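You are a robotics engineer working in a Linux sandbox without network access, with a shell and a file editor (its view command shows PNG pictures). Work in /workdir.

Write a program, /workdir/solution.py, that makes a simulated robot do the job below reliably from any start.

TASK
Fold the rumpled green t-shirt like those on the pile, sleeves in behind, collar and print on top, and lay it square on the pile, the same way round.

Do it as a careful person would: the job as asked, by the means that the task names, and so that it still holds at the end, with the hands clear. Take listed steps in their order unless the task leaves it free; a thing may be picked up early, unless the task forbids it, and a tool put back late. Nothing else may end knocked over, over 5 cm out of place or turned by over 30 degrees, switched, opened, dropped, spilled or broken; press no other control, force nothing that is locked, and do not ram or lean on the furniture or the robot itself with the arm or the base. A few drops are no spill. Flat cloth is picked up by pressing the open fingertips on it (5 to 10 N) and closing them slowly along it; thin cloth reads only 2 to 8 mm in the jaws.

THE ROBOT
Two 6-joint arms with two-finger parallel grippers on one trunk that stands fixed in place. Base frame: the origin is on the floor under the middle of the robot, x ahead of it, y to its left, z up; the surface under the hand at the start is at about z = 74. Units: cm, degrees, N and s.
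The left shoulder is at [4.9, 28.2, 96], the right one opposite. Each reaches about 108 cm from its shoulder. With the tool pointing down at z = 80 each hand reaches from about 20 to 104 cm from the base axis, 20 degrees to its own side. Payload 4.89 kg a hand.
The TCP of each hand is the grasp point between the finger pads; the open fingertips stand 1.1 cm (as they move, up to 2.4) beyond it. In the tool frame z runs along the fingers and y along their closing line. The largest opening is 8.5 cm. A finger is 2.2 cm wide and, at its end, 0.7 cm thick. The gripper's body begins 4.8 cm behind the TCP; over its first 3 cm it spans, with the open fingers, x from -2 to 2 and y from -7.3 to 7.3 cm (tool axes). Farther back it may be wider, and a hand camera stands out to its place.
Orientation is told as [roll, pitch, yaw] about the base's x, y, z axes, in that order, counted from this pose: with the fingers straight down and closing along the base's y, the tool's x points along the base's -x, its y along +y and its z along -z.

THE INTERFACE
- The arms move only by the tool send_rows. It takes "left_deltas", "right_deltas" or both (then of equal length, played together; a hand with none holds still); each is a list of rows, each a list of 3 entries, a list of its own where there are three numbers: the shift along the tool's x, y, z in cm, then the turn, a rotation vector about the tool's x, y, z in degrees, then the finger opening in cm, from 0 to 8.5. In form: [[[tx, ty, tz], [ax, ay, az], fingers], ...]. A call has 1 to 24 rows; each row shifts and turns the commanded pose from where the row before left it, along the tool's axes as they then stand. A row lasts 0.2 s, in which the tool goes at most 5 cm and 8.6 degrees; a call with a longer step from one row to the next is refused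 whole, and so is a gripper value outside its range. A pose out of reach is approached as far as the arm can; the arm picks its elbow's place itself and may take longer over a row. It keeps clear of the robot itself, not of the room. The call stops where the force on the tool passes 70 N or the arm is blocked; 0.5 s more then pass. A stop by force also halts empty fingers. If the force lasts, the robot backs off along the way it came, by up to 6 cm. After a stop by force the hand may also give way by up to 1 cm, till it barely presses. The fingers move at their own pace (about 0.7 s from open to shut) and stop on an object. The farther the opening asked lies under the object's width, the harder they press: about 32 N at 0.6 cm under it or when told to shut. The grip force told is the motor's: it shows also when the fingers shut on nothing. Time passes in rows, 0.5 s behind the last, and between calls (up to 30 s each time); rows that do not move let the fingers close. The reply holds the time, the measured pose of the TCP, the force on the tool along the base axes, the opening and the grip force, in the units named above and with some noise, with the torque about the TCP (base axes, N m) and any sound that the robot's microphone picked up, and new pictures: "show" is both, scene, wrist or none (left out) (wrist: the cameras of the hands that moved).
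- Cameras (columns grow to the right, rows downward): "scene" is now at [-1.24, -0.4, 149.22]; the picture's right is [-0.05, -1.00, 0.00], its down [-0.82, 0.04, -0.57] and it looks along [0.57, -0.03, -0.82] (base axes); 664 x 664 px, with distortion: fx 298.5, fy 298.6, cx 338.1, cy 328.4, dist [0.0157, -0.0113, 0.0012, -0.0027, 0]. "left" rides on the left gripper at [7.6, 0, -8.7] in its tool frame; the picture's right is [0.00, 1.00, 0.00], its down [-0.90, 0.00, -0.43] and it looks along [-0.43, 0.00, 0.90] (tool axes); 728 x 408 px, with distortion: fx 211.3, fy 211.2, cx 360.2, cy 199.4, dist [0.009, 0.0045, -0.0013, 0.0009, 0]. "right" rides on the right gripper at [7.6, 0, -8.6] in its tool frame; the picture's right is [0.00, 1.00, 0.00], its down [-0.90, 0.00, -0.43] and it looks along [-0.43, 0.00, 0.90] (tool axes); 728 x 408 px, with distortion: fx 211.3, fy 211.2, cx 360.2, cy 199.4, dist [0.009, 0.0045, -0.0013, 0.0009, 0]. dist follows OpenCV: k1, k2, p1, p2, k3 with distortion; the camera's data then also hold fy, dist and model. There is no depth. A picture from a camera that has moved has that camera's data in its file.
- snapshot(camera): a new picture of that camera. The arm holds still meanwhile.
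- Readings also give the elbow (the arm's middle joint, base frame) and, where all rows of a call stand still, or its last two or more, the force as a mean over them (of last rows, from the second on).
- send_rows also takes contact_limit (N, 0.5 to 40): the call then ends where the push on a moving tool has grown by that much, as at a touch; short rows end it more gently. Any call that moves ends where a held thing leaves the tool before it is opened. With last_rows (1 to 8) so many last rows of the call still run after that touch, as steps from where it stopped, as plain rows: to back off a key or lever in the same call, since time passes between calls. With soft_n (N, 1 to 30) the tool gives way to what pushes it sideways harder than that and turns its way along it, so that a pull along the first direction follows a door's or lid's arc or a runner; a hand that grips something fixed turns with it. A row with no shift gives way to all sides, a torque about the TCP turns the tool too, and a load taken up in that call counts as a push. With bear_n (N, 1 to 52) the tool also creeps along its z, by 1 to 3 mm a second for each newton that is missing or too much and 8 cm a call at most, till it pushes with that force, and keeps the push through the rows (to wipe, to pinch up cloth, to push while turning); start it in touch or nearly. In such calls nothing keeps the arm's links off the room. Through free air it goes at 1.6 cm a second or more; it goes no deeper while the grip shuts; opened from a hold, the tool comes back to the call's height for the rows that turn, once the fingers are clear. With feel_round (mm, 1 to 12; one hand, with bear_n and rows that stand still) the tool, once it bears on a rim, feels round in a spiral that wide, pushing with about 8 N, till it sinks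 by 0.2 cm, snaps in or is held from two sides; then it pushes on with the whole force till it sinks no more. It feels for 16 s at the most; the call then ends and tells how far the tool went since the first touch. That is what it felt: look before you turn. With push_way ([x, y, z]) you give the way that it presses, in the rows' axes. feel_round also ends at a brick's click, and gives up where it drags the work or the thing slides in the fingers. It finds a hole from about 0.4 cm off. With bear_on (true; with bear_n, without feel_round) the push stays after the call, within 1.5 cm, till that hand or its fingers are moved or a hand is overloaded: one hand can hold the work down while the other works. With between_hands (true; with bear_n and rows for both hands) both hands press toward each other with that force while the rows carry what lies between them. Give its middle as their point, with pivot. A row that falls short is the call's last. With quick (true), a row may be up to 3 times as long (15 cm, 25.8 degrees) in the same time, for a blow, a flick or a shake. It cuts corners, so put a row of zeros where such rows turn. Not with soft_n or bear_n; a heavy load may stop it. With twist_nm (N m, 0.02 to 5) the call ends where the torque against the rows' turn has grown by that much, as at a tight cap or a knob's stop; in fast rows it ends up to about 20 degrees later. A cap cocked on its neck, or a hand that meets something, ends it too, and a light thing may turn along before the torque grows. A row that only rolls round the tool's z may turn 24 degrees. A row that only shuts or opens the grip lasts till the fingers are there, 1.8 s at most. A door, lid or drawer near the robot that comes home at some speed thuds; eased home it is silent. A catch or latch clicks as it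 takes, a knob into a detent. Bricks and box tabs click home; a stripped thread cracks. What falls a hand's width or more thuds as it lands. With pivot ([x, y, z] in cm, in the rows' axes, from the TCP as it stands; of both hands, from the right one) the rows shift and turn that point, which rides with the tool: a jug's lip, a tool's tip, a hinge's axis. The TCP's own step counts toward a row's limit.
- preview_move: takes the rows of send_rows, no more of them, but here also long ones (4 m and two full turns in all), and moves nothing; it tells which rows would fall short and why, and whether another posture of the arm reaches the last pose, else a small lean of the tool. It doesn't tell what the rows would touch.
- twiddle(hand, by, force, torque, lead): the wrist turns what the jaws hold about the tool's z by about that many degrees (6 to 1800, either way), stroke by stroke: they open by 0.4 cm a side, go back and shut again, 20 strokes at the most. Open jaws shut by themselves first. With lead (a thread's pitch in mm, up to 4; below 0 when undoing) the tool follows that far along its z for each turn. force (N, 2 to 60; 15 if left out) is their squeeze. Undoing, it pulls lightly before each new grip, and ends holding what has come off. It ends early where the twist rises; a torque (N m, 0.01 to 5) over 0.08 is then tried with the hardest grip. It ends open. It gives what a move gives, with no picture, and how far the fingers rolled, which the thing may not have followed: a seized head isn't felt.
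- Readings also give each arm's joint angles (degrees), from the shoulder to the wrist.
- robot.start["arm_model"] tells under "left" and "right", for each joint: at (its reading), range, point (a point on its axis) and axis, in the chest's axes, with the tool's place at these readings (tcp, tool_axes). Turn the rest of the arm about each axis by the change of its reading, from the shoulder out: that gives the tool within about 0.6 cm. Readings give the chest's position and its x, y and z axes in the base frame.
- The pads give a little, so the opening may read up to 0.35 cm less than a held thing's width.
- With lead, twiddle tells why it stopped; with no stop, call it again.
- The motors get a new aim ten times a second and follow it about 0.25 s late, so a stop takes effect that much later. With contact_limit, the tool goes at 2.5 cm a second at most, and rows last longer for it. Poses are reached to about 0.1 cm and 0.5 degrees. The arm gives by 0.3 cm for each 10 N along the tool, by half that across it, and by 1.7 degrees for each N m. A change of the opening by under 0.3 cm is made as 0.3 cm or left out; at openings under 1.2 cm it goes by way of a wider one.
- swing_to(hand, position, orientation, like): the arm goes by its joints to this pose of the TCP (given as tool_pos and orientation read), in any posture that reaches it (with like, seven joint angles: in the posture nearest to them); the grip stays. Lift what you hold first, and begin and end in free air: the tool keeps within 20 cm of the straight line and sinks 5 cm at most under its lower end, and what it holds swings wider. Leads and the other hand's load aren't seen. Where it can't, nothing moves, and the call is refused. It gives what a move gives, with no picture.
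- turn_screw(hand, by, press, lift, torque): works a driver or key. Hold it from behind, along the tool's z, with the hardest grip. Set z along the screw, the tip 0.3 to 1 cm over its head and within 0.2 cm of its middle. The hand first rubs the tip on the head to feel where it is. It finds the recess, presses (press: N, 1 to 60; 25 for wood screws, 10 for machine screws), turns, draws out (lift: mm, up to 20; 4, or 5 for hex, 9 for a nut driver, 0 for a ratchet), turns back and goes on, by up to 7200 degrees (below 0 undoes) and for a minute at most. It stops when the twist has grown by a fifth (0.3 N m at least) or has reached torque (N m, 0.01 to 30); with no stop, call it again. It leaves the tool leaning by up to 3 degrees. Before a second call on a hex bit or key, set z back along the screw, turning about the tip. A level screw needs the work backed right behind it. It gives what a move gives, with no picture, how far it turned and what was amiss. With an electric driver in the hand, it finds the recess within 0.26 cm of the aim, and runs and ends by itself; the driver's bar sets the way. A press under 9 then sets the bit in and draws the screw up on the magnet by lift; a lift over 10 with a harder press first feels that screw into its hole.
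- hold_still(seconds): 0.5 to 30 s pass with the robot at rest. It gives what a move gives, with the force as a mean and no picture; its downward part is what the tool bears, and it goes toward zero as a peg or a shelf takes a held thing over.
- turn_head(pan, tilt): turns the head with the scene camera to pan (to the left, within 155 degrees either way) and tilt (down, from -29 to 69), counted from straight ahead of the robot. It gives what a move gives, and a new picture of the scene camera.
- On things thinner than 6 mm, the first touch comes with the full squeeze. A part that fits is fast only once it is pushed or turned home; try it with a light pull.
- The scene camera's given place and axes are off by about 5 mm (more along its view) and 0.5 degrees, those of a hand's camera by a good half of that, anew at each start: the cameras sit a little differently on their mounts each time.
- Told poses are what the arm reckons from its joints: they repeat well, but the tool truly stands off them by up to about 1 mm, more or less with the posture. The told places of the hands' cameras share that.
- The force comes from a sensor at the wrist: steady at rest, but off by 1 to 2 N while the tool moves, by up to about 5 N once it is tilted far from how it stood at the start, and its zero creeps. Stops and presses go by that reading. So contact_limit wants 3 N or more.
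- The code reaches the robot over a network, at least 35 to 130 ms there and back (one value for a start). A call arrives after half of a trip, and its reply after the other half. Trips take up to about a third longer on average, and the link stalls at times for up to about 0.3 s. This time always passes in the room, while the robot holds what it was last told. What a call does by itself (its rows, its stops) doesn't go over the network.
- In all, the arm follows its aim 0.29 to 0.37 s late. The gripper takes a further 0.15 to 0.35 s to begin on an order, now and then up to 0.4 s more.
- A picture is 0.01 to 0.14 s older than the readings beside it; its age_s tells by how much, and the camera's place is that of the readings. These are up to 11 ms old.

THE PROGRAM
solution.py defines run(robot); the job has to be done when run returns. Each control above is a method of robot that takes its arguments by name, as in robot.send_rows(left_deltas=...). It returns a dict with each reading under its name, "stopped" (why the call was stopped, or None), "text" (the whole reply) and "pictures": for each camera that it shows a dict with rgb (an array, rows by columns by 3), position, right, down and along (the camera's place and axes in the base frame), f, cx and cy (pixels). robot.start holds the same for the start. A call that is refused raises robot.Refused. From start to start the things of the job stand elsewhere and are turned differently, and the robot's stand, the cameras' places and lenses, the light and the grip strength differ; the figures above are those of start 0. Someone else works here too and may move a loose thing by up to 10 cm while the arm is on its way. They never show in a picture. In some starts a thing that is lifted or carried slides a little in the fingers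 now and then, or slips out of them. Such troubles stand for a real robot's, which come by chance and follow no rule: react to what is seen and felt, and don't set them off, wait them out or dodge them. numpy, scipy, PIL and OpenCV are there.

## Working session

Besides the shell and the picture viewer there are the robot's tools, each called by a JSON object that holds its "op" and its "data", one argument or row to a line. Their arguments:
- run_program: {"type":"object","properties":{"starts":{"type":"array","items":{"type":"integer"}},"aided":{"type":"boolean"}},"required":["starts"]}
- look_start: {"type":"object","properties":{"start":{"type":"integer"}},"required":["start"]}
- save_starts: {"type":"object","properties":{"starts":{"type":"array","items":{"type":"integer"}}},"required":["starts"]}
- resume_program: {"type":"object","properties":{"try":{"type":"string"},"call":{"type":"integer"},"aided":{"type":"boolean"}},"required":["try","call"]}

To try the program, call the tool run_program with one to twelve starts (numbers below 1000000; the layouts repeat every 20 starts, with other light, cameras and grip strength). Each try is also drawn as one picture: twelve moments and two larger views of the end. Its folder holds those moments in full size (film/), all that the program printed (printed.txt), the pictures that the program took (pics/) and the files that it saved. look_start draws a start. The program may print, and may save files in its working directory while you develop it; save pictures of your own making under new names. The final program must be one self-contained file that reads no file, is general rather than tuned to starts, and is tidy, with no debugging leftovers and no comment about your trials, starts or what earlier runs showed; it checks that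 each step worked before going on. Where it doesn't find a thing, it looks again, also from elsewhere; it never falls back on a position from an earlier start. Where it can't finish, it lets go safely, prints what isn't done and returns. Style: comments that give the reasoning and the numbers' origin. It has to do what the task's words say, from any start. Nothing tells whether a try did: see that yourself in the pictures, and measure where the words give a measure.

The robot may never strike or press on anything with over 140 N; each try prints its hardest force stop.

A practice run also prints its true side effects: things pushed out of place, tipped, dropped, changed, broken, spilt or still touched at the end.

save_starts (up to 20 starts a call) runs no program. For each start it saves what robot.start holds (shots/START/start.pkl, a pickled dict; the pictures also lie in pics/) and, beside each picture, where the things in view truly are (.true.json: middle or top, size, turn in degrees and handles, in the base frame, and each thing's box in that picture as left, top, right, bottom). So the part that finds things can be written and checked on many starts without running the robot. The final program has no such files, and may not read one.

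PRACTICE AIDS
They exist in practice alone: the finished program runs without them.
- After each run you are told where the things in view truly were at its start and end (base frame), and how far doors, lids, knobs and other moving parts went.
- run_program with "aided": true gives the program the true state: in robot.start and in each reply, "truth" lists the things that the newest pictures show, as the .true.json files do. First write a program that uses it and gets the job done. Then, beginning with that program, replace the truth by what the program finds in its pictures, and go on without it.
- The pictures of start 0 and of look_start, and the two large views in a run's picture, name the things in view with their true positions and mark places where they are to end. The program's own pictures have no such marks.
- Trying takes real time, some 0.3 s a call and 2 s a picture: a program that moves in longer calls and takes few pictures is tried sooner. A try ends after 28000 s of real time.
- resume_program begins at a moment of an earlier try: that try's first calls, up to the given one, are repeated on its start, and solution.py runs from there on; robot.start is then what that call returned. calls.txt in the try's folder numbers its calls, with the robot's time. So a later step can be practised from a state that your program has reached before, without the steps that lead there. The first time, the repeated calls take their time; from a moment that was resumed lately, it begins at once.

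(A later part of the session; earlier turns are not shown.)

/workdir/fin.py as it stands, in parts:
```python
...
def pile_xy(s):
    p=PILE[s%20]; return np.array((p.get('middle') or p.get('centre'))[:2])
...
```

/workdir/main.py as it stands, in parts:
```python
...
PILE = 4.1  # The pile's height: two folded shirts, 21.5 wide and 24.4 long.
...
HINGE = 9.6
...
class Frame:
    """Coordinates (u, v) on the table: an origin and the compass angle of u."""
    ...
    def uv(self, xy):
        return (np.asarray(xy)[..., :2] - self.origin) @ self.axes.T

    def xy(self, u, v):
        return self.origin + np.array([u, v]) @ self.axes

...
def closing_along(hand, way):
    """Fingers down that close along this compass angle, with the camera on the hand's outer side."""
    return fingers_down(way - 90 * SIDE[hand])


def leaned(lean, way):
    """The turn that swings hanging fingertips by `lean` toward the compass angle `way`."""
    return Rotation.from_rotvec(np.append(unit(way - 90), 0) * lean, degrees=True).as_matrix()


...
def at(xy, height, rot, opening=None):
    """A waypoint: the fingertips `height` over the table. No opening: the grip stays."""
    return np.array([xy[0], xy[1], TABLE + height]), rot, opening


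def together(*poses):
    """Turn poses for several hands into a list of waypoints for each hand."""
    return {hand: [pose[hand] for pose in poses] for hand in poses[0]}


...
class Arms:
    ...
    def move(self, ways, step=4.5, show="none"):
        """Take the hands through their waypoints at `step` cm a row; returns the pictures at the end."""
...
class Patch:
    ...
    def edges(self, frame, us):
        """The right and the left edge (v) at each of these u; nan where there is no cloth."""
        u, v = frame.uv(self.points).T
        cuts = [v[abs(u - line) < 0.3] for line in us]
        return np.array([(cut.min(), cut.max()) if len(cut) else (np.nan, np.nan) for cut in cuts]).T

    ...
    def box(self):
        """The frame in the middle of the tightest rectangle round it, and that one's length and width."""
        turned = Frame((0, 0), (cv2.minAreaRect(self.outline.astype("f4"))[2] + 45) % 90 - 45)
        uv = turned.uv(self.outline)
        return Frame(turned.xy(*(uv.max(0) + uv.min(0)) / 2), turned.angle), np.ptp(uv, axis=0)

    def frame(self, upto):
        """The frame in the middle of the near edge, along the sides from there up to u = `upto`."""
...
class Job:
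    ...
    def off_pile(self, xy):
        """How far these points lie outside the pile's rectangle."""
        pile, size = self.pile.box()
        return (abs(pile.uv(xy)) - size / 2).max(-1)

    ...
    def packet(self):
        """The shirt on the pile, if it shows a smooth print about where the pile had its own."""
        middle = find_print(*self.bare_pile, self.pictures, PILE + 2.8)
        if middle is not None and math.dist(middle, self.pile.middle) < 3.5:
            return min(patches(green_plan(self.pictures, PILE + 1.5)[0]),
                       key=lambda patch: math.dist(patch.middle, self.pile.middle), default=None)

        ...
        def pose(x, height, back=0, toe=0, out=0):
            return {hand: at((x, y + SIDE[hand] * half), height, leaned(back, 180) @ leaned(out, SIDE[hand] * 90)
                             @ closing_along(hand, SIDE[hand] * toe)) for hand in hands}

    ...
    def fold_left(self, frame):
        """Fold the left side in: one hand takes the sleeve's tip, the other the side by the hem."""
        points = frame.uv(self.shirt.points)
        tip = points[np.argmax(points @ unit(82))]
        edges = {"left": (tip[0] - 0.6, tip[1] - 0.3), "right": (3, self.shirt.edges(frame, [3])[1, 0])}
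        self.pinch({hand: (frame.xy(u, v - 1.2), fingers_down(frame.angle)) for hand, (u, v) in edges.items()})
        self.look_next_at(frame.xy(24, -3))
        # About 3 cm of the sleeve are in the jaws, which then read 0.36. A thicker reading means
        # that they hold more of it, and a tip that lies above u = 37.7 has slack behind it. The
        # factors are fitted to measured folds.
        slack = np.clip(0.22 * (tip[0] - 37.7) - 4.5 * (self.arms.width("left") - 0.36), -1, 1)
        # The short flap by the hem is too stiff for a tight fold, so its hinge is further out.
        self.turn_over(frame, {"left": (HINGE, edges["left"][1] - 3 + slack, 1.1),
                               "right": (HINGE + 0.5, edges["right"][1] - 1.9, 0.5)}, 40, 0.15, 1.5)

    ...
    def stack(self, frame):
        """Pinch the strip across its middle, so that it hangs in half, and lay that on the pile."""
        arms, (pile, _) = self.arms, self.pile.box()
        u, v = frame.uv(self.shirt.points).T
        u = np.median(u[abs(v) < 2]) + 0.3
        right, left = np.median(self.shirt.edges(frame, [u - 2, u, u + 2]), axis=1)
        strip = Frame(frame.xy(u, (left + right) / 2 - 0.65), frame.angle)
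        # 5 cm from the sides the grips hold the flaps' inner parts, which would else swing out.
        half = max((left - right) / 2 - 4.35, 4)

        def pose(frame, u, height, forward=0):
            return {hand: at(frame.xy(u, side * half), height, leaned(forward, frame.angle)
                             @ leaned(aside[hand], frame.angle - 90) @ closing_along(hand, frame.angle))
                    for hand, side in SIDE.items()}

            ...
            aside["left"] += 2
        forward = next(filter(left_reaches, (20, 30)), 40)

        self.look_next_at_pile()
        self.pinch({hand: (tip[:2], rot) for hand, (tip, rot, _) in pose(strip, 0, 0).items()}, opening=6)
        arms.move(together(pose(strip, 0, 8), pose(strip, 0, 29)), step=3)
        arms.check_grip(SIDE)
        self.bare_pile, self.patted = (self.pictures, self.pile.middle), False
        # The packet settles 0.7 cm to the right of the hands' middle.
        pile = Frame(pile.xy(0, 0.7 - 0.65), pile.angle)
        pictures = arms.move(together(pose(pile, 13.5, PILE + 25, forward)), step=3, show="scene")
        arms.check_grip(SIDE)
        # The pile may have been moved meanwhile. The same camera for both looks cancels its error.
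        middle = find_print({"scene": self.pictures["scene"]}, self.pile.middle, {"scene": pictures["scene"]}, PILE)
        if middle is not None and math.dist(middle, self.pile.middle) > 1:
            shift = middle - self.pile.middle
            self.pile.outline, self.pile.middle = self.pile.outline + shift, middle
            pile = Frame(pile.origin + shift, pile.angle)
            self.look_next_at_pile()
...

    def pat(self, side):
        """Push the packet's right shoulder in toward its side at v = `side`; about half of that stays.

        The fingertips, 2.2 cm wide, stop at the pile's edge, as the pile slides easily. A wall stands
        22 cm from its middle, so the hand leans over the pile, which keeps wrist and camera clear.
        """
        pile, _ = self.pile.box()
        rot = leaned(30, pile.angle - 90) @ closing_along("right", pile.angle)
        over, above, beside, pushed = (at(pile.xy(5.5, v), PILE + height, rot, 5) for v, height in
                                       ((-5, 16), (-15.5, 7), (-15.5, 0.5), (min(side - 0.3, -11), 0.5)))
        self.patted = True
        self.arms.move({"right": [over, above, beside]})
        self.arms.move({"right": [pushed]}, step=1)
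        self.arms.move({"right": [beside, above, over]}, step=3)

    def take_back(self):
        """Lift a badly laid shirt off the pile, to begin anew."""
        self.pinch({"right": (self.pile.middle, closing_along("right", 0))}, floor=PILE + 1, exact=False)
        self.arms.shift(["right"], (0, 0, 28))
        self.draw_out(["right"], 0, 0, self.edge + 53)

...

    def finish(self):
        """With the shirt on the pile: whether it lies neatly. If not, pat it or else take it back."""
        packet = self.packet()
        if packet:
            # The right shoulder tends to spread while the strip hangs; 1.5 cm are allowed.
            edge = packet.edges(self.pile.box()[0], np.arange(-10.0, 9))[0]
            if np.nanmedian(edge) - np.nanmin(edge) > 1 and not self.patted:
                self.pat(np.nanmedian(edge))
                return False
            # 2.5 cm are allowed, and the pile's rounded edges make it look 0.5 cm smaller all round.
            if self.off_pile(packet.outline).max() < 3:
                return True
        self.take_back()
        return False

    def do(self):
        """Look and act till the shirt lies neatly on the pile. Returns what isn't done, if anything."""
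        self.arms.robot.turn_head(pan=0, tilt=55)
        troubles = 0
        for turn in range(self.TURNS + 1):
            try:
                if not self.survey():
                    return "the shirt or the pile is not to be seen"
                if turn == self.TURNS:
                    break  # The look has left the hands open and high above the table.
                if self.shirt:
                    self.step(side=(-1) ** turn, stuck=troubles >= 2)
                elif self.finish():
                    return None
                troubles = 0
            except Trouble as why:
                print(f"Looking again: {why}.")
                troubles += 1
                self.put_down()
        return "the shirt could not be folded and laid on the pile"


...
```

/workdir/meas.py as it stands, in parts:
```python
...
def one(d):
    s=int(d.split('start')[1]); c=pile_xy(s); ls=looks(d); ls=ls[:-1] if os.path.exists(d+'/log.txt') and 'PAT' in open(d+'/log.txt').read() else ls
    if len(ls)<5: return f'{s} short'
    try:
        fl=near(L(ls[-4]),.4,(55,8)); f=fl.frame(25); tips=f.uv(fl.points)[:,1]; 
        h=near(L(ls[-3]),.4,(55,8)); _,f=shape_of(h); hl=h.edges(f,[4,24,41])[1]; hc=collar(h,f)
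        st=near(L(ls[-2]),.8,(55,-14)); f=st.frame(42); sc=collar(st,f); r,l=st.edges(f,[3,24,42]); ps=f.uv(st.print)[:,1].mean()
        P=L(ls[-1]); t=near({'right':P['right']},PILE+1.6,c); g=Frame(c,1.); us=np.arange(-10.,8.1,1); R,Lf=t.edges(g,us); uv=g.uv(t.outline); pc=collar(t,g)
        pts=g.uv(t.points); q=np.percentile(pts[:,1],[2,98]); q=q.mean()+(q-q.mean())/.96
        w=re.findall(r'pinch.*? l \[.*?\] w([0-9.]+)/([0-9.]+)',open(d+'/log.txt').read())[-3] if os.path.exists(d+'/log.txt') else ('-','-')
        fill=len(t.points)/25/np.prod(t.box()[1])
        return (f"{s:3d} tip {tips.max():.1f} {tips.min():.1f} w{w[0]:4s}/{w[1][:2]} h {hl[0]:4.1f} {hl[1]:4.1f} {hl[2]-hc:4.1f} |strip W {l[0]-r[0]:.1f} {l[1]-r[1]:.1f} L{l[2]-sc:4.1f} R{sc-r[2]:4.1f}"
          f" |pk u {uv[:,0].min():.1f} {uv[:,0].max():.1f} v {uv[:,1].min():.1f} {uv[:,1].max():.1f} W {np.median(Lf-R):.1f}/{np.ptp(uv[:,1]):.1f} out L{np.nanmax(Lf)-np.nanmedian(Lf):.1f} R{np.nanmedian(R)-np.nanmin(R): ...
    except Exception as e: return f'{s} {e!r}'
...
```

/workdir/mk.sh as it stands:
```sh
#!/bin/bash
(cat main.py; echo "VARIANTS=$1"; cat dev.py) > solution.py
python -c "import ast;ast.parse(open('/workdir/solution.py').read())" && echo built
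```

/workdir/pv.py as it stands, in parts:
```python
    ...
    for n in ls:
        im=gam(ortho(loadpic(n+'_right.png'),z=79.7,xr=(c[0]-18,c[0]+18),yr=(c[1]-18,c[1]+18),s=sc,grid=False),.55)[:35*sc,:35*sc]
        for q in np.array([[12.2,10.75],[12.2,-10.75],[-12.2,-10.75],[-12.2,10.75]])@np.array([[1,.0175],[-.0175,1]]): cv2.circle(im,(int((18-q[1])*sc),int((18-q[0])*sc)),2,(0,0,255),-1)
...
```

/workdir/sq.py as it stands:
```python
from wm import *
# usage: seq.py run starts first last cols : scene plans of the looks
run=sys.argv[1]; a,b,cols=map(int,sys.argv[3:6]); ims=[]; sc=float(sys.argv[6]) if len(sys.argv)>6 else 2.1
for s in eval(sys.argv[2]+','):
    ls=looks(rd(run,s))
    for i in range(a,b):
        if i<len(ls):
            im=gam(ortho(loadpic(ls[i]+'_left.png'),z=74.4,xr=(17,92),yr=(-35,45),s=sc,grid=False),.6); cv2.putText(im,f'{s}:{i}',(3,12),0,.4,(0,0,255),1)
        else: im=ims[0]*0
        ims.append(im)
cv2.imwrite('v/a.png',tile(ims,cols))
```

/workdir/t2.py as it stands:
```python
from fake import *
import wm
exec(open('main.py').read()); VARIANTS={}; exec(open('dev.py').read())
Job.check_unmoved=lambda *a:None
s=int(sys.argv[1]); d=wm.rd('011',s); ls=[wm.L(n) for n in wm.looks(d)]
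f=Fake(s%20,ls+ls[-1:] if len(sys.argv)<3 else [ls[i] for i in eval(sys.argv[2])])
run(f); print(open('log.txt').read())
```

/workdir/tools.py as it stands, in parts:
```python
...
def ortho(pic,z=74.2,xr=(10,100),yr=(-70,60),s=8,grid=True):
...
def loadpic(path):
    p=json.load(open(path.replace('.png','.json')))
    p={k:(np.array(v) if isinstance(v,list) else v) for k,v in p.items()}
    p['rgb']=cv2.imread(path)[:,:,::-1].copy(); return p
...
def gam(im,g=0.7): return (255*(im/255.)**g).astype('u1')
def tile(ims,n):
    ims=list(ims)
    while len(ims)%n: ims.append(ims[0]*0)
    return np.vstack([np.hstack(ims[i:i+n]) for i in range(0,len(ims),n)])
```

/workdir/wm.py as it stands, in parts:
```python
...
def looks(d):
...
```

```bash
cd /workdir; python prof.py 030; python meas.py 030 | cut -c1-190; cat > ev.py <<'E'
# end plans of all starts of a run (before any pat with -p)
from wm import *
import sys,os
from fin import pile_xy
ims=[]; sc=7
for d in sorted(glob.glob(f'runs/{sys.argv[1]}_*'),key=lambda d:int(d.split('start')[1])):
    s=int(d.split('start')[1]); c=pile_xy(s); ls=looks(d); k=-2 if len(sys.argv)>2 and 'PAT' in open(d+'/log.txt').read() else -1
    im=gam(ortho(loadpic(ls[k]+'_right.png'),z=79.7,xr=(c[0]-17,c[0]+17),yr=(c[1]-17,c[1]+17),s=sc,grid=False),.55)[:33*sc,:33*sc]
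    for q in np.array([[12.2,10.75],[12.2,-10.75],[-12.2,-10.75],[-12.2,10.75]])@np.array([[1,.0175],[-.0175,1]]): cv2.circle(im,(int((17-q[1])*sc),int((17-q[0])*sc)),2,(0,0,255),-1)
    cv2.putText(im,f'{s} n{len(ls)}',(4,14),0,.5,(0,0,255),1); ims.append(im)
cv2.imwrite('v/a.png',tile(ims,6))
E
python ev.py 030 -p
```

```text
030 12 R [ -9.1  -9.5 -10.  -10.4 -10.8 -11.2 -11.2] L [10.   9.7  9.7  9.9 10.  10.2 10.2]
   oR 0.93±0.33[0.3,1.6] oL 0.57±0.42[0.1,1.5] len 25.16±0.42[24.7,25.9] W 21.80±0.85[20.7,23.4] fill 0.90±0.02[0.9,0.9] top 81.92±0.36[81.5,82.6] hemL 3.60±0.97[2.5,5.8] hemR -5.01±0.86[-7.3,-3.9]
112 tip 23.1 -23.3 w0.38/25 h  8.3  8.3  7.5 |strip W 19.8 18.0 L 9.9 R 7.5 |pk u -12.5 12.3 v -10.9 9.8 W 19.4/20.7 out L0.4 R0.9 col -1.1 fill 0.90
113 tip 23.6 -23.5 w0.35/39 h  8.3  9.0  8.6 |strip W 19.6 19.2 L11.0 R 7.8 |pk u -13.7 11.1 v -11.7 9.7 W 20.4/21.5 out L0.3 R0.7 col -0.8 fill 0.91
114 tip 23.1 -22.8 w0.35/14 h  9.1  9.7  8.8 |strip W 19.6 19.4 L 9.9 R 9.3 |pk u -12.7 12.1 v -10.3 11.1 W 20.4/21.4 out L0.9 R0.3 col  0.2 fill 0.91
115 tip 24.7 -23.5 w0.48/6. h  8.4  8.7  8.4 |strip W 18.8 18.6 L 9.0 R 9.4 |pk u -12.7 13.3 v -11.7 10.4 W 19.8/22.1 out L0.8 R1.6 col -1.3 fill 0.90
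116 tip 24.1 -22.3 w0.33/25 h  9.3  9.0  7.8 |strip W 20.4 19.2 L10.4 R 8.2 |pk u -11.9 12.9 v -11.4 9.9 W 20.2/21.3 out L0.3 R0.8 col -0.7 fill 0.91
117 tip 23.2 -22.8 w0.44/31 h  8.5  8.5  8.0 |strip W 19.6 19.0 L10.1 R 8.1 |pk u -12.6 12.5 v -11.1 12.3 W 21.2/23.4 out L1.5 R0.7 col -1.4 fill 0.87
118 tip 23.1 -23.7 w0.52/24 h  8.9  8.8  8.3 |strip W 19.4 18.6 L 9.6 R 8.3 |pk u -13.5 12.1 v -11.5 9.4 W 19.4/20.9 out L0.3 R1.0 col -1.1 fill 0.90
119 tip 24.7 -22.5 w0.36/20 h  8.1  8.5  8.5 |strip W 19.2 19.0 L 9.4 R10.1 |pk u -12.5 13.1 v -11.0 11.9 W 20.6/22.8 out L1.3 R0.8 col -1.0 fill 0.86
120 tip 23.3 -23.7 w0.32/37 h  8.3  9.1  8.8 |strip W 19.8 19.2 L 9.6 R 9.0 |pk u -12.2 12.5 v -11.0 10.8 W 19.8/21.8 out L0.5 R1.4 col -0.6 fill 0.90
122 tip 24.8 -26.2 w0.32/40 h  8.7  9.7  8.9 |strip W 19.8 19.0 L10.3 R 9.3 |pk u -12.3 12.9 v -13.3 9.4 W 21.6/22.7 out L0.1 R1.0 col -0.6 fill 0.90
123 tip 23.9 -22.7 w0.36/22 h  8.9  8.9  9.1 |strip W 20.0 19.6 L 9.5 R10.1 |pk u -12.7 13.1 v -11.2 11.2 W 20.6/22.3 out L0.2 R1.4 col  0.6 fill 0.90
129 tip 21.9 -24.0 w0.45/22 h  8.6  9.1  8.6 |strip W 19.2 18.6 L 9.0 R 9.0 |pk u -12.3 12.7 v -10.8 9.9 W 19.6/20.7 out L0.3 R0.8 col -0.4 fill 0.93
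```

View /workdir/v/a.png

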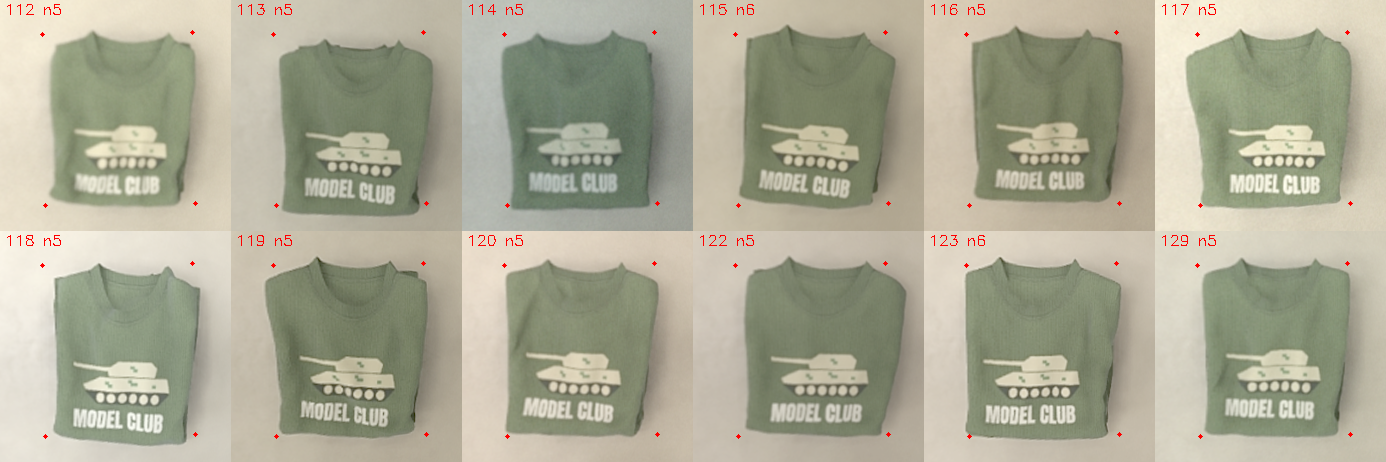

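```bash
cd /workdir && python - <<'E'
s=open('main.py').read()
def rep(a,b):
    global s
    assert s.count(a)==1,a
    s=s.replace(a,b)
rep('''"right": (HINGE + 0.5, edges''','''"right": (HINGE + 0.8, edges''')
rep('''pile.xy(0, 0.7 - 0.65), pile.angle)''','''pile.xy(0, 0.05), pile.angle + 2.5)''')
open('main.py','w').write(s)
E
python t2.py 51 > t2.out 2>&1; tail -3 t2.out | cut -c1-200; ./mk.sh "{'all':dict(turns=9)}"
```

```text
[c41 86s/5] packet off 1.2 R [-10.8, -10.8, -11.2, -11.6, -11.6, -11.2, -11.2, -11.0, -10.6, -10.2] L [9.4, 9.4, 9.6, 9.6, 9.8, 10.2, 10.2, 10.2, 10.2, 10.0]
[c41 86s/5] END None

built
```

{"op": "run_program", "data": {
  "starts": [100,101,103,105,107,108,111,113,117,119,122,127],
  "aided": true
}}

```text
start 100: the program ran to its end; ended at 150 s after 49 calls; force stops 0; side effects: none; picture: runs/031_start100/film.png
truly, at the start (base frame, cm): green t-shirt middle [45.2, -1.3, 74.9], its own corners (two of the hem, then the upper outer ends) [[35.3, -8.3, 74.2], [24.3, 10.7, 74.3], [61.2, 21.4, 74.2], [40.1, -21.7, 74.1]], the middle of its top edge [64.1, -7.5, 74.2], 69% lying open; box of collar cards middle [86.4, -20.5, 76.5], turned -87.0 degrees; folded green t-shirt middle [43.4, -37.8, 77.1], turned -89.0 degrees; box of shirt bags middle [86.4, -43.5, 76.0], turned -92.0 degrees; folded green t-shirt middle [44.2, -37.3, 75.0], turned -91.0 degrees
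truly, at the end (base frame, cm): green t-shirt middle [42.8, -38.3, 79.3], its own corners (two of the hem, then the upper outer ends) [[55.0, -34.4, 78.8], [54.3, -45.5, 79.3], [48.2, -40.9, 79.0], [46.1, -37.9, 79.1]], the middle of its top edge [54.8, -38.0, 79.0], 29% lying open; folded green t-shirt middle [43.4, -37.8, 77.1], turned -89.0 degrees; folded green t-shirt middle [44.2, -37.3, 75.0], turned -91.0 degrees
done

start 101: the program ran to its end; ended at 135 s after 43 calls; force stops 0; side effects: none; picture: runs/031_start101/film.png
truly, at the start (base frame, cm): green t-shirt middle [54.4, 8.7, 74.9], its own corners (two of the hem, then the upper outer ends) [[45.6, 0.3, 74.2], [31.9, 17.5, 74.3], [66.8, 33.5, 74.2], [52.4, -12.2, 74.1]], the middle of its top edge [74.1, 5.4, 74.2], 68% lying open; folded green t-shirt middle [48.4, -37.8, 77.1], turned -89.0 degrees; folded green t-shirt middle [49.2, -37.3, 75.0], turned -91.0 degrees; box of collar cards middle [91.4, -20.5, 76.5], turned -87.0 degrees; box of size stickers middle [91.4, 41.5, 75.7], turned -97.0 degrees
truly, at the end (base frame, cm): green t-shirt middle [47.9, -37.5, 79.5], its own corners (two of the hem, then the upper outer ends) [[59.5, -34.2, 79.0], [58.9, -39.4, 79.9], [52.0, -35.6, 80.3], [51.7, -37.7, 79.2]], the middle of its top edge [60.4, -37.8, 79.4], 27% lying open; folded green t-shirt middle [48.4, -37.8, 77.1], turned -89.0 degrees; folded green t-shirt middle [49.2, -37.3, 75.0], turned -91.0 degrees
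done

start 103: the program ran to its end; ended at 131 s after 43 calls; force stops 0; side effects: none; picture: runs/031_start103/film.png
truly, at the start (base frame, cm): green t-shirt middle [56.3, 0.7, 74.9], its own corners (two of the hem, then the upper outer ends) [[47.2, -7.4, 74.2], [34.2, 10.4, 74.3], [69.6, 25.0, 74.2], [53.5, -20.1, 74.1]], the middle of its top edge [75.8, -3.4, 74.2], 68% lying open; folded green t-shirt middle [48.4, -42.8, 77.1], turned -89.0 degrees; folded green t-shirt middle [49.2, -42.3, 75.0], turned -91.0 degrees; box of size stickers middle [91.4, 36.5, 75.7], turned -97.0 degrees; box of swing tags middle [91.4, 49.5, 76.2], turned -86.0 degrees
truly, at the end (base frame, cm): green t-shirt middle [48.3, -42.7, 79.3], its own corners (two of the hem, then the upper outer ends) [[59.3, -38.1, 79.3], [60.0, -47.5, 79.2], [53.9, -42.7, 79.7], [55.4, -43.9, 78.7]], the middle of its top edge [60.4, -42.6, 78.8], 30% lying open; folded green t-shirt middle [48.4, -42.8, 77.1], turned -89.0 degrees; folded green t-shirt middle [49.2, -42.3, 75.0], turned -91.0 degrees
done

start 105: the program ran to its end; ended at 138 s after 48 calls; force stops 0; side effects: none; picture: runs/031_start105/film.png
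truly, at the start (base frame, cm): green t-shirt middle [43.0, -4.2, 74.9], its own corners (two of the hem, then the upper outer ends) [[32.8, -10.7, 74.2], [22.8, 8.8, 74.3], [60.1, 17.7, 74.2], [37.1, -24.3, 74.1]], the middle of its top edge [61.7, -11.3, 74.2], 68% lying open; box of collar cards middle [86.4, -30.5, 76.5], turned -87.0 degrees; folded green t-shirt middle [43.4, -47.8, 77.1], turned -89.0 degrees; folded green t-shirt middle [44.2, -47.3, 75.0], turned -91.0 degrees; box of shirt bags middle [86.4, -53.5, 76.0], turned -92.0 degrees; box of size stickers middle [86.4, 31.5, 75.7], turned -97.0 degrees
truly, at the end (base frame, cm): green t-shirt middle [42.5, -48.0, 79.4], its own corners (two of the hem, then the upper outer ends) [[53.4, -44.4, 79.6], [54.0, -52.9, 79.0], [47.3, -45.7, 80.1], [47.6, -49.2, 79.4]], the middle of its top edge [54.6, -49.3, 78.5], 28% lying open; folded green t-shirt middle [43.4, -47.8, 77.1], turned -89.0 degrees; folded green t-shirt middle [44.2, -47.3, 75.0], turned -91.0 degrees
done

start 107: the program ran to its end; ended at 134 s after 43 calls; force stops 0; side effects: none; picture: runs/031_start107/film.png
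truly, at the start (base frame, cm): green t-shirt middle [52.6, -0.1, 74.9], its own corners (two of the hem, then the upper outer ends) [[42.7, -7.2, 74.2], [31.7, 11.8, 74.3], [68.4, 22.7, 74.2], [47.7, -20.5, 74.1]], the middle of its top edge [71.6, -6.2, 74.2], 68% lying open; folded green t-shirt middle [48.4, -37.8, 77.1], turned -89.0 degrees; folded green t-shirt middle [49.2, -37.3, 75.0], turned -91.0 degrees; box of collar cards middle [91.4, -20.5, 76.5], turned -87.0 degrees; box of shirt bags middle [91.4, -43.5, 76.0], turned -92.0 degrees
truly, at the end (base frame, cm): green t-shirt middle [47.5, -37.8, 79.4], its own corners (two of the hem, then the upper outer ends) [[59.2, -33.8, 78.9], [58.9, -44.2, 78.9], [53.5, -35.9, 80.5], [53.9, -35.8, 78.7]], the middle of its top edge [59.7, -38.4, 78.6], 28% lying open; folded green t-shirt middle [48.4, -37.8, 77.1], turned -89.0 degrees; folded green t-shirt middle [49.2, -37.3, 75.0], turned -91.0 degrees
done

start 108: the program ran to its end; ended at 130 s after 43 calls; force stops 0; side effects: none; picture: runs/031_start108/film.png
truly, at the start (base frame, cm): green t-shirt middle [57.8, -10.3, 74.9], its own corners (two of the hem, then the upper outer ends) [[48.9, -18.6, 74.2], [35.5, -1.1, 74.3], [70.6, 14.3, 74.2], [55.6, -31.1, 74.1]], the middle of its top edge [77.5, -13.9, 74.2], 68% lying open; folded green t-shirt middle [53.4, -47.8, 77.1], turned -89.0 degrees; folded green t-shirt middle [54.2, -47.3, 75.0], turned -91.0 degrees
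truly, at the end (base frame, cm): green t-shirt middle [53.2, -47.9, 79.4], its own corners (two of the hem, then the upper outer ends) [[64.6, -42.1, 79.2], [65.3, -53.4, 78.8], [58.8, -45.3, 79.7], [57.1, -46.3, 79.2]], the middle of its top edge [65.6, -48.9, 78.5], 28% lying open; folded green t-shirt middle [53.4, -47.8, 77.1], turned -89.0 degrees; folded green t-shirt middle [54.2, -47.3, 75.0], turned -91.0 degrees
done

start 111: the program ran to its end; ended at 136 s after 43 calls; force stops 0; side effects: none; picture: runs/031_start111/film.png
truly, at the start (base frame, cm): green t-shirt middle [66.0, -5.3, 74.9], its own corners (two of the hem, then the upper outer ends) [[59.2, -15.4, 74.2], [42.2, -1.5, 74.3], [72.9, 21.5, 74.2], [68.5, -26.2, 74.1]], the middle of its top edge [86.0, -4.4, 74.2], 69% lying open; folded green t-shirt middle [58.4, -47.8, 77.1], turned -89.0 degrees; folded green t-shirt middle [59.2, -47.3, 75.0], turned -91.0 degrees
truly, at the end (base frame, cm): green t-shirt middle [58.0, -47.4, 79.4], its own corners (two of the hem, then the upper outer ends) [[69.7, -42.7, 79.2], [70.0, -52.7, 79.1], [64.1, -46.7, 80.8], [63.9, -47.1, 78.7]], the middle of its top edge [70.4, -48.0, 78.9], 28% lying open; folded green t-shirt middle [58.4, -47.8, 77.1], turned -89.0 degrees; folded green t-shirt middle [59.2, -47.3, 75.0], turned -91.0 degrees
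done

start 113: the program ran to its end; ended at 126 s after 43 calls; force stops 0; side effects: none; picture: runs/031_start113/film.png
truly, at the start (base frame, cm): green t-shirt middle [54.1, 6.4, 74.9], its own corners (two of the hem, then the upper outer ends) [[45.0, -1.7, 74.2], [32.0, 16.0, 74.3], [67.3, 30.8, 74.2], [51.4, -14.4, 74.1]], the middle of its top edge [73.6, 2.4, 74.2], 68% lying open; box of size stickers middle [86.4, 41.5, 75.7], turned -97.0 degrees; folded green t-shirt middle [43.4, -37.8, 77.1], turned -89.0 degrees; box of swing tags middle [86.4, 54.5, 76.2], turned -86.0 degrees; folded green t-shirt middle [44.2, -37.3, 75.0], turned -91.0 degrees
truly, at the end (base frame, cm): green t-shirt middle [42.3, -37.6, 79.4], its own corners (two of the hem, then the upper outer ends) [[52.6, -32.3, 79.6], [53.8, -42.4, 78.9], [49.1, -35.6, 80.5], [47.7, -36.3, 79.3]], the middle of its top edge [54.4, -38.3, 78.3], 29% lying open; folded green t-shirt middle [43.4, -37.8, 77.1], turned -89.0 degrees; folded green t-shirt middle [44.2, -37.3, 75.0], turned -91.0 degrees
done

start 117: the program ran to its end; ended at 136 s after 43 calls; force stops 0; side effects: none; picture: runs/031_start117/film.png
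truly, at the start (base frame, cm): green t-shirt middle [61.6, 0.7, 74.9], its own corners (two of the hem, then the upper outer ends) [[53.1, -8.1, 74.2], [38.8, 8.6, 74.3], [73.0, 25.9, 74.2], [60.4, -20.3, 74.1]], the middle of its top edge [81.4, -1.9, 74.2], 68% lying open; folded green t-shirt middle [53.4, -42.8, 77.1], turned -89.0 degrees; folded green t-shirt middle [54.2, -42.3, 75.0], turned -91.0 degrees; box of collar cards middle [96.4, -25.5, 76.5], turned -87.0 degrees; box of shirt bags middle [96.4, -48.5, 76.0], turned -92.0 degrees; box of size stickers middle [96.4, 36.5, 75.7], turned -97.0 degrees
truly, at the end (base frame, cm): green t-shirt middle [53.1, -42.4, 79.4], its own corners (two of the hem, then the upper outer ends) [[64.6, -37.5, 79.0], [64.8, -46.6, 79.2], [58.2, -40.3, 80.6], [58.8, -40.0, 78.7]], the middle of its top edge [65.4, -42.8, 78.7], 28% lying open; folded green t-shirt middle [53.4, -42.8, 77.1], turned -89.0 degrees; folded green t-shirt middle [54.2, -42.3, 75.0], turned -91.0 degrees
done

start 119: the program ran to its end; ended at 142 s after 47 calls; force stops 0; side effects: none; picture: runs/031_start119/film.png
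truly, at the start (base frame, cm): green t-shirt middle [57.3, 1.4, 74.9], its own corners (two of the hem, then the upper outer ends) [[45.6, -1.5, 74.2], [42.2, 20.2, 74.3], [80.4, 16.8, 74.2], [45.3, -15.8, 74.1]], the middle of its top edge [72.8, -11.3, 74.2], 68% lying open; folded green t-shirt middle [53.4, -42.8, 77.1], turned -89.0 degrees; folded green t-shirt middle [54.2, -42.3, 75.0], turned -91.0 degrees; box of collar cards middle [96.4, -25.5, 76.5], turned -87.0 degrees
truly, at the end (base frame, cm): green t-shirt middle [53.0, -42.4, 79.4], its own corners (two of the hem, then the upper outer ends) [[64.5, -36.8, 78.9], [64.2, -47.2, 79.1], [58.0, -41.6, 79.2], [60.4, -40.2, 78.8]], the middle of its top edge [65.2, -43.5, 78.8], 29% lying open; folded green t-shirt middle [53.4, -42.8, 77.1], turned -89.0 degrees; folded green t-shirt middle [54.2, -42.3, 75.0], turned -91.0 degrees
done

start 122: the program ran to its end; ended at 130 s after 47 calls; force stops 0; side effects: none; picture: runs/031_start122/film.png
truly, at the start (base frame, cm): green t-shirt middle [55.3, -0.3, 74.9], its own corners (two of the hem, then the upper outer ends) [[45.6, -7.6, 74.2], [34.2, 11.1, 74.3], [70.7, 22.8, 74.2], [50.9, -20.8, 74.1]], the middle of its top edge [74.5, -6.0, 74.2], 68% lying open; folded green t-shirt middle [48.4, -42.8, 77.1], turned -89.0 degrees; folded green t-shirt middle [49.2, -42.3, 75.0], turned -91.0 degrees; box of size stickers middle [91.4, 36.5, 75.7], turned -97.0 degrees; box of swing tags middle [91.4, 49.5, 76.2], turned -86.0 degrees; box of collar cards middle [91.4, -25.5, 76.5], turned -87.0 degrees
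truly, at the end (base frame, cm): green t-shirt middle [48.0, -43.4, 79.4], its own corners (two of the hem, then the upper outer ends) [[59.6, -38.8, 78.9], [59.4, -46.4, 79.2], [54.2, -43.1, 79.4], [53.9, -40.9, 78.7]], the middle of its top edge [59.9, -44.3, 79.1], 28% lying open; folded green t-shirt middle [48.4, -42.8, 77.1], turned -89.0 degrees; folded green t-shirt middle [49.2, -42.3, 75.0], turned -91.0 degrees
done

start 127: the program ran to its end; ended at 139 s after 44 calls; force stops 0; side effects: none; picture: runs/031_start127/film.png
truly, at the start (base frame, cm): green t-shirt middle [52.6, -0.1, 74.9], its own corners (two of the hem, then the upper outer ends) [[42.7, -7.2, 74.2], [31.7, 11.8, 74.3], [68.4, 22.7, 74.2], [47.7, -20.5, 74.1]], the middle of its top edge [71.6, -6.2, 74.2], 68% lying open; folded green t-shirt middle [48.4, -37.8, 77.1], turned -89.0 degrees; folded green t-shirt middle [49.2, -37.3, 75.0], turned -91.0 degrees; box of size stickers middle [91.4, 41.5, 75.7], turned -97.0 degrees
truly, at the end (base frame, cm): green t-shirt middle [47.9, -37.9, 79.3], its own corners (two of the hem, then the upper outer ends) [[59.1, -33.2, 79.1], [59.5, -43.6, 79.2], [53.3, -38.3, 78.6], [53.9, -35.0, 78.7]], the middle of its top edge [60.4, -37.4, 78.5], 30% lying open; folded green t-shirt middle [48.4, -37.8, 77.1], turned -89.0 degrees; folded green t-shirt middle [49.2, -37.3, 75.0], turned -91.0 degrees
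done
```

```bash
cd /workdir; python prof.py 031; python meas.py 031 | cut -c1-190; for d in runs/031_* runs/030_*; do if grep -q PAT $d/log.txt; then echo $d; grep packet $d/log.txt | cut -c1-100; fi; done; python ev.py 031
```

```text
031 12 R [ -9.7  -9.9 -10.5 -10.9 -11.3 -11.6 -11.6] L [ 9.7  9.6  9.7 10.1 10.3 10.5 10.6]
   oR 0.87±0.46[0.4,2.0] oL 0.67±0.28[0.3,1.2] len 24.97±0.22[24.5,25.4] W 22.52±0.97[20.8,24.3] fill 0.89±0.02[0.9,0.9] top 81.91±0.21[81.6,82.3] hemL 4.59±0.88[3.3,5.9] hemR -4.86±1.48[-7.8,-1.6]
100 tip 23.1 -24.5 w0.36/8. h  9.4  9.8 10.6 |strip W 20.2 20.0 L 9.1 R10.3 |pk u -12.1 12.7 v -12.9 10.6 W 21.8/23.5 out L0.5 R1.3 col  1.1 fill 0.89
101 tip 23.8 -22.0 w0.28/4. h  9.0  9.2  9.6 |strip W 20.4 19.6 L 9.8 R 9.8 |pk u -11.4 13.1 v -10.3 10.5 W 19.8/20.8 out L0.5 R0.5 col  0.1 fill 0.92
103 tip 21.4 -25.8 w0.32/13 h 10.1 10.3  9.4 |strip W 20.8 20.4 L 9.6 R10.4 |pk u -12.0 13.1 v -11.9 11.7 W 21.8/23.6 out L1.2 R0.5 col -0.2 fill 0.88
105 tip 24.9 -24.1 w0.59/12 h  9.4  9.3  8.2 |strip W 20.2 18.8 L 9.8 R 9.2 |pk u -12.3 12.7 v -12.6 10.3 W 20.2/22.8 out L0.6 R2.0 col -0.8 fill 0.86
107 tip 24.6 -21.4 w0.31/26 h  8.1  8.5  8.5 |strip W 19.3 19.1 L 9.1 R 9.9 |pk u -13.3 12.1 v -11.6 10.4 W 21.0/21.9 out L0.3 R0.8 col -0.4 fill 0.91
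108 tip 23.2 -23.1 w0.31/32 h  9.0  8.9  8.4 |strip W 20.2 19.2 L10.2 R 8.7 |pk u -12.1 12.9 v -11.3 10.3 W 20.2/21.6 out L0.7 R0.7 col -1.0 fill 0.90
111 tip 23.1 -23.1 w0.72/12 h  8.7  8.7  7.7 |strip W 19.9 18.9 L 9.5 R 8.7 |pk u -12.2 12.7 v -10.7 10.7 W 20.4/21.4 out L0.5 R0.5 col -0.6 fill 0.91
113 tip 22.3 -24.5 w0.47/38 h  8.6  8.9  8.0 |strip W 20.2 19.2 L11.9 R 7.3 |pk u -13.2 11.7 v -11.4 11.3 W 21.0/22.7 out L1.1 R0.6 col -1.2 fill 0.88
117 tip 23.1 -22.7 w0.36/31 h  8.9  9.3  8.5 |strip W 19.8 19.4 L 9.8 R 9.2 |pk u -12.3 12.7 v -10.5 11.3 W 20.4/21.7 out L0.9 R0.4 col -0.6 fill 0.91
119 tip 22.7 -22.4 w0.36/19 h  8.6  9.4  9.4 |strip W 19.8 20.0 L 9.9 R10.7 |pk u -12.4 12.9 v -12.4 11.9 W 22.0/24.3 out L0.9 R1.4 col -0.4 fill 0.86
122 tip 22.3 -24.5 w0.4 /40 h  9.0  9.7  8.6 |strip W 19.6 19.2 L10.3 R 8.5 |pk u -12.3 12.7 v -13.2 9.6 W 21.0/22.8 out L0.3 R1.2 col -0.0 fill 0.88
127 tip 24.6 -25.9 w0.29/11 h 10.3 10.2  9.9 |strip W 21.2 21.2 L11.1 R11.1 |pk u -12.0 12.7 v -12.5 10.5 W 21.8/23.0 out L0.5 R0.6 col  0.8 fill 0.91
runs/031_start100
[c43 130s/1073] packet off 2.2 R [-9.4, -9.8, -9.8, -10.8, -11.4, -11.6, -12.0, -12.2, -12.6, -12.4]
[c47 141s/1103] packet off 1.8 R [-9.6, -9.8, -9.8, -10.8, -11.2, -11.4, -11.4, -11.8, -12.2, -11.8]
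runs/031_start105
[c42 119s/1018] packet off 1.8 R [-9.0, -9.4, -9.6, -10.0, -10.4, -10.6, -11.0, -11.4, -12.0, -12.2]
[c46 129s/1044] packet off 1.4 R [-9.0, -9.4, -9.4, -9.8, -10.4, -10.4, -10.4, -10.6, -11.6, -11.8] 
runs/031_start119
[c41 123s/929] packet off 1.8 R [-9.4, -9.8, -10.0, -10.4, -10.8, -11.0, -11.4, -11.8, -12.0, -12.2]
[c45 133s/970] packet off 1.8 R [-9.4, -9.8, -10.0, -10.4, -10.6, -10.8, -11.0, -11.0, -11.2, -10.6]
runs/031_start122
[c41 112s/825] packet off 2.2 R [-9.8, -9.8, -10.8, -11.2, -11.6, -11.6, -12.0, -12.4, -12.6, -12.6]
[c45 122s/873] packet off 1.6 R [-9.8, -9.8, -10.8, -11.2, -11.4, -11.4, -11.6, -11.8, -12.0, -11.8]
runs/030_start115
[c41 126s/912] packet off 1.6 R [-9.1, -9.1, -9.5, -9.7, -10.1, -10.3, -10.5, -10.9, -11.3, -11.5] L
[c45 137s/940] packet off 1.6 R [-9.1, -9.1, -9.5, -9.7, -9.9, -10.1, -10.1, -10.7, -10.9, -10.3] L 
runs/030_start123
[c41 122s/901] packet off 1.4 R [-9.1, -9.1, -9.5, -9.9, -9.9, -9.9, -10.3, -10.7, -10.9, -11.1] L [
[c45 132s/934] packet off 1.2 R [-9.1, -9.1, -9.5, -9.9, -9.9, -9.9, -9.9, -10.3, -10.7, -10.3] L [1
```

View /workdir/v/a.png

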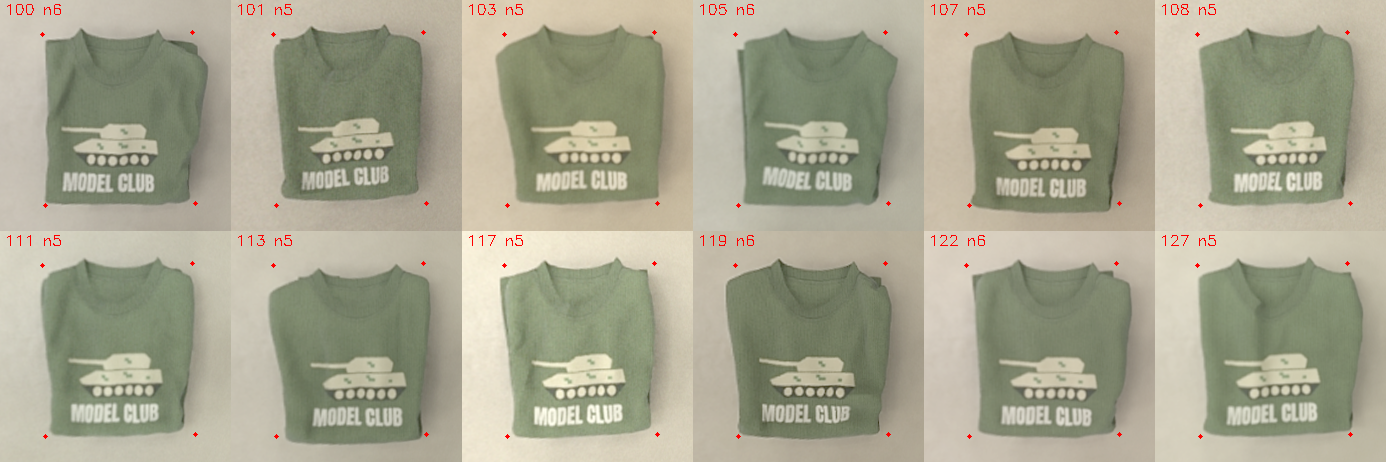

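```bash
cd /workdir && python - <<'E'
s=open('main.py').read()
def rep(a,b):
    global s
    assert s.count(a)==1,a
    s=s.replace(a,b)
def cut(a,b,new):
    global s
    i=s.index(a); j=s.index(b,i); s=s[:i]+new+s[j:]
cut('''        right, left = np.median(self.shirt.edges(frame, [u - 2''','''        def pose(frame, u, height''','''        # 5 cm from its side a grip holds the flap's inner part, which would else swing out. The right
        # hand, which stands upright, has to grip nearer to the side, or the cloth beyond it curls up.
        right, left = np.median(self.shirt.edges(frame, [u - 2, u, u + 2]), axis=1) + (3.8, -5)
        strip, half = Frame(frame.xy(u, (left + right) / 2), frame.angle), max((left - right) / 2, 4)

''')
cut('''        # The packet settles''','''        pictures = arms.move(together(pose(pile, 13.5''','''        # The packet settles 0.5 cm to the right of the hands' middle, and turned that way by 2.5 degrees.
        pile = Frame(pile.xy(0, 0.5), pile.angle + 2.5)
''')
cut('    def pat(self','    def take_back','''    def pat(self):
        """Push the packet's right shoulder in; about a third of the push stays.

        The fingertips stop at the pile's edge, as the pile slides easily. A wall stands 22 cm from
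        its middle, so the hand leans over the pile, which keeps the wrist and the camera clear.
        """
        pile, _ = self.pile.box()
        rot = leaned(30, pile.angle - 90) @ closing_along("right", pile.angle)
        over, above, beside, pushed = (at(pile.xy(6.5, v), PILE + height, rot, 5)
                                       for v, height in ((-5, 16), (-15.5, 7), (-15.5, 0.5), (-11, 0.5)))
        self.patted = True
        self.arms.move({"right": [over, above, beside]})
        self.arms.move({"right": [pushed]}, step=1)
        self.arms.move({"right": [beside, above, over]}, step=3)

''')
cut('    def finish(self','    def do(self','''    def finish(self):
        """With the shirt on the pile: whether it lies neatly. If not, pat it or else take it back."""
        packet, (pile, size) = self.packet(), self.pile.box()
        # The right shoulder tends to spread while the strip hangs. It is patted from 1 cm on.
        if packet and not self.patted and -pile.uv(packet.outline)[:, 1].min() > size[1] / 2 + 1:
            self.pat()
        # 2.5 cm are allowed, and the pile's rounded edges make it look 0.5 cm smaller all round.
        elif packet and self.off_pile(packet.outline).max() < 3:
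            return True
        else:
            self.take_back()
        return False

''')
open('main.py','w').write(s)
E
grep -E 'shoulders|OPEN|FOLD|ROLL|STACK|TAKE|TROUBLE' runs/029_start3/log.txt | cut -c1-90 | tail -32 | grep -v OPEN; python sq.py 029 3,19 5 21 8 2.1
```

```text
[c2 4s/8] shoulders True face_up False area 1210
[c12 38s/195] FOLD_LEFT frame [29.6  4.1] 0.0 edges [[-17.7, -17.5, -17.5, -17.5, -21.9, -
[c21 68s/354] ROLL frame [29.2  4.8] -0.7 edges [[-17.4, -17.1, -17.2, -17.3, -21.8, -22.9
[c30 93s/483] STACK frame [ 28.6 -15.3] 0.6 edges [[-9.7, -9.8, -9.8, -9.7, -9.8, -10.1, -
[c41 128s/764] TAKE_BACK
[c53 166s/948] shoulders False face_up False area 490
[c63 200s/1117] shoulders True face_up False area 1160
[c73 235s/1294] shoulders False face_up False area 1201
[c83 268s/1446] shoulders False face_up True area 1368
[c93 303s/1576] shoulders True face_up False area 1709
[c103 340s/1738] shoulders True face_up False area 1661
[c113 374s/1898] shoulders True face_up False area 1629
[c123 408s/2038] shoulders True face_up False area 1610
[c133 438s/2149] shoulders True face_up False area 1580
[c143 468s/2260] shoulders True face_up False area 1608
[c153 503s/2408] shoulders True face_up False area 1614
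[c163 533s/2521] shoulders True face_up False area 1584
```

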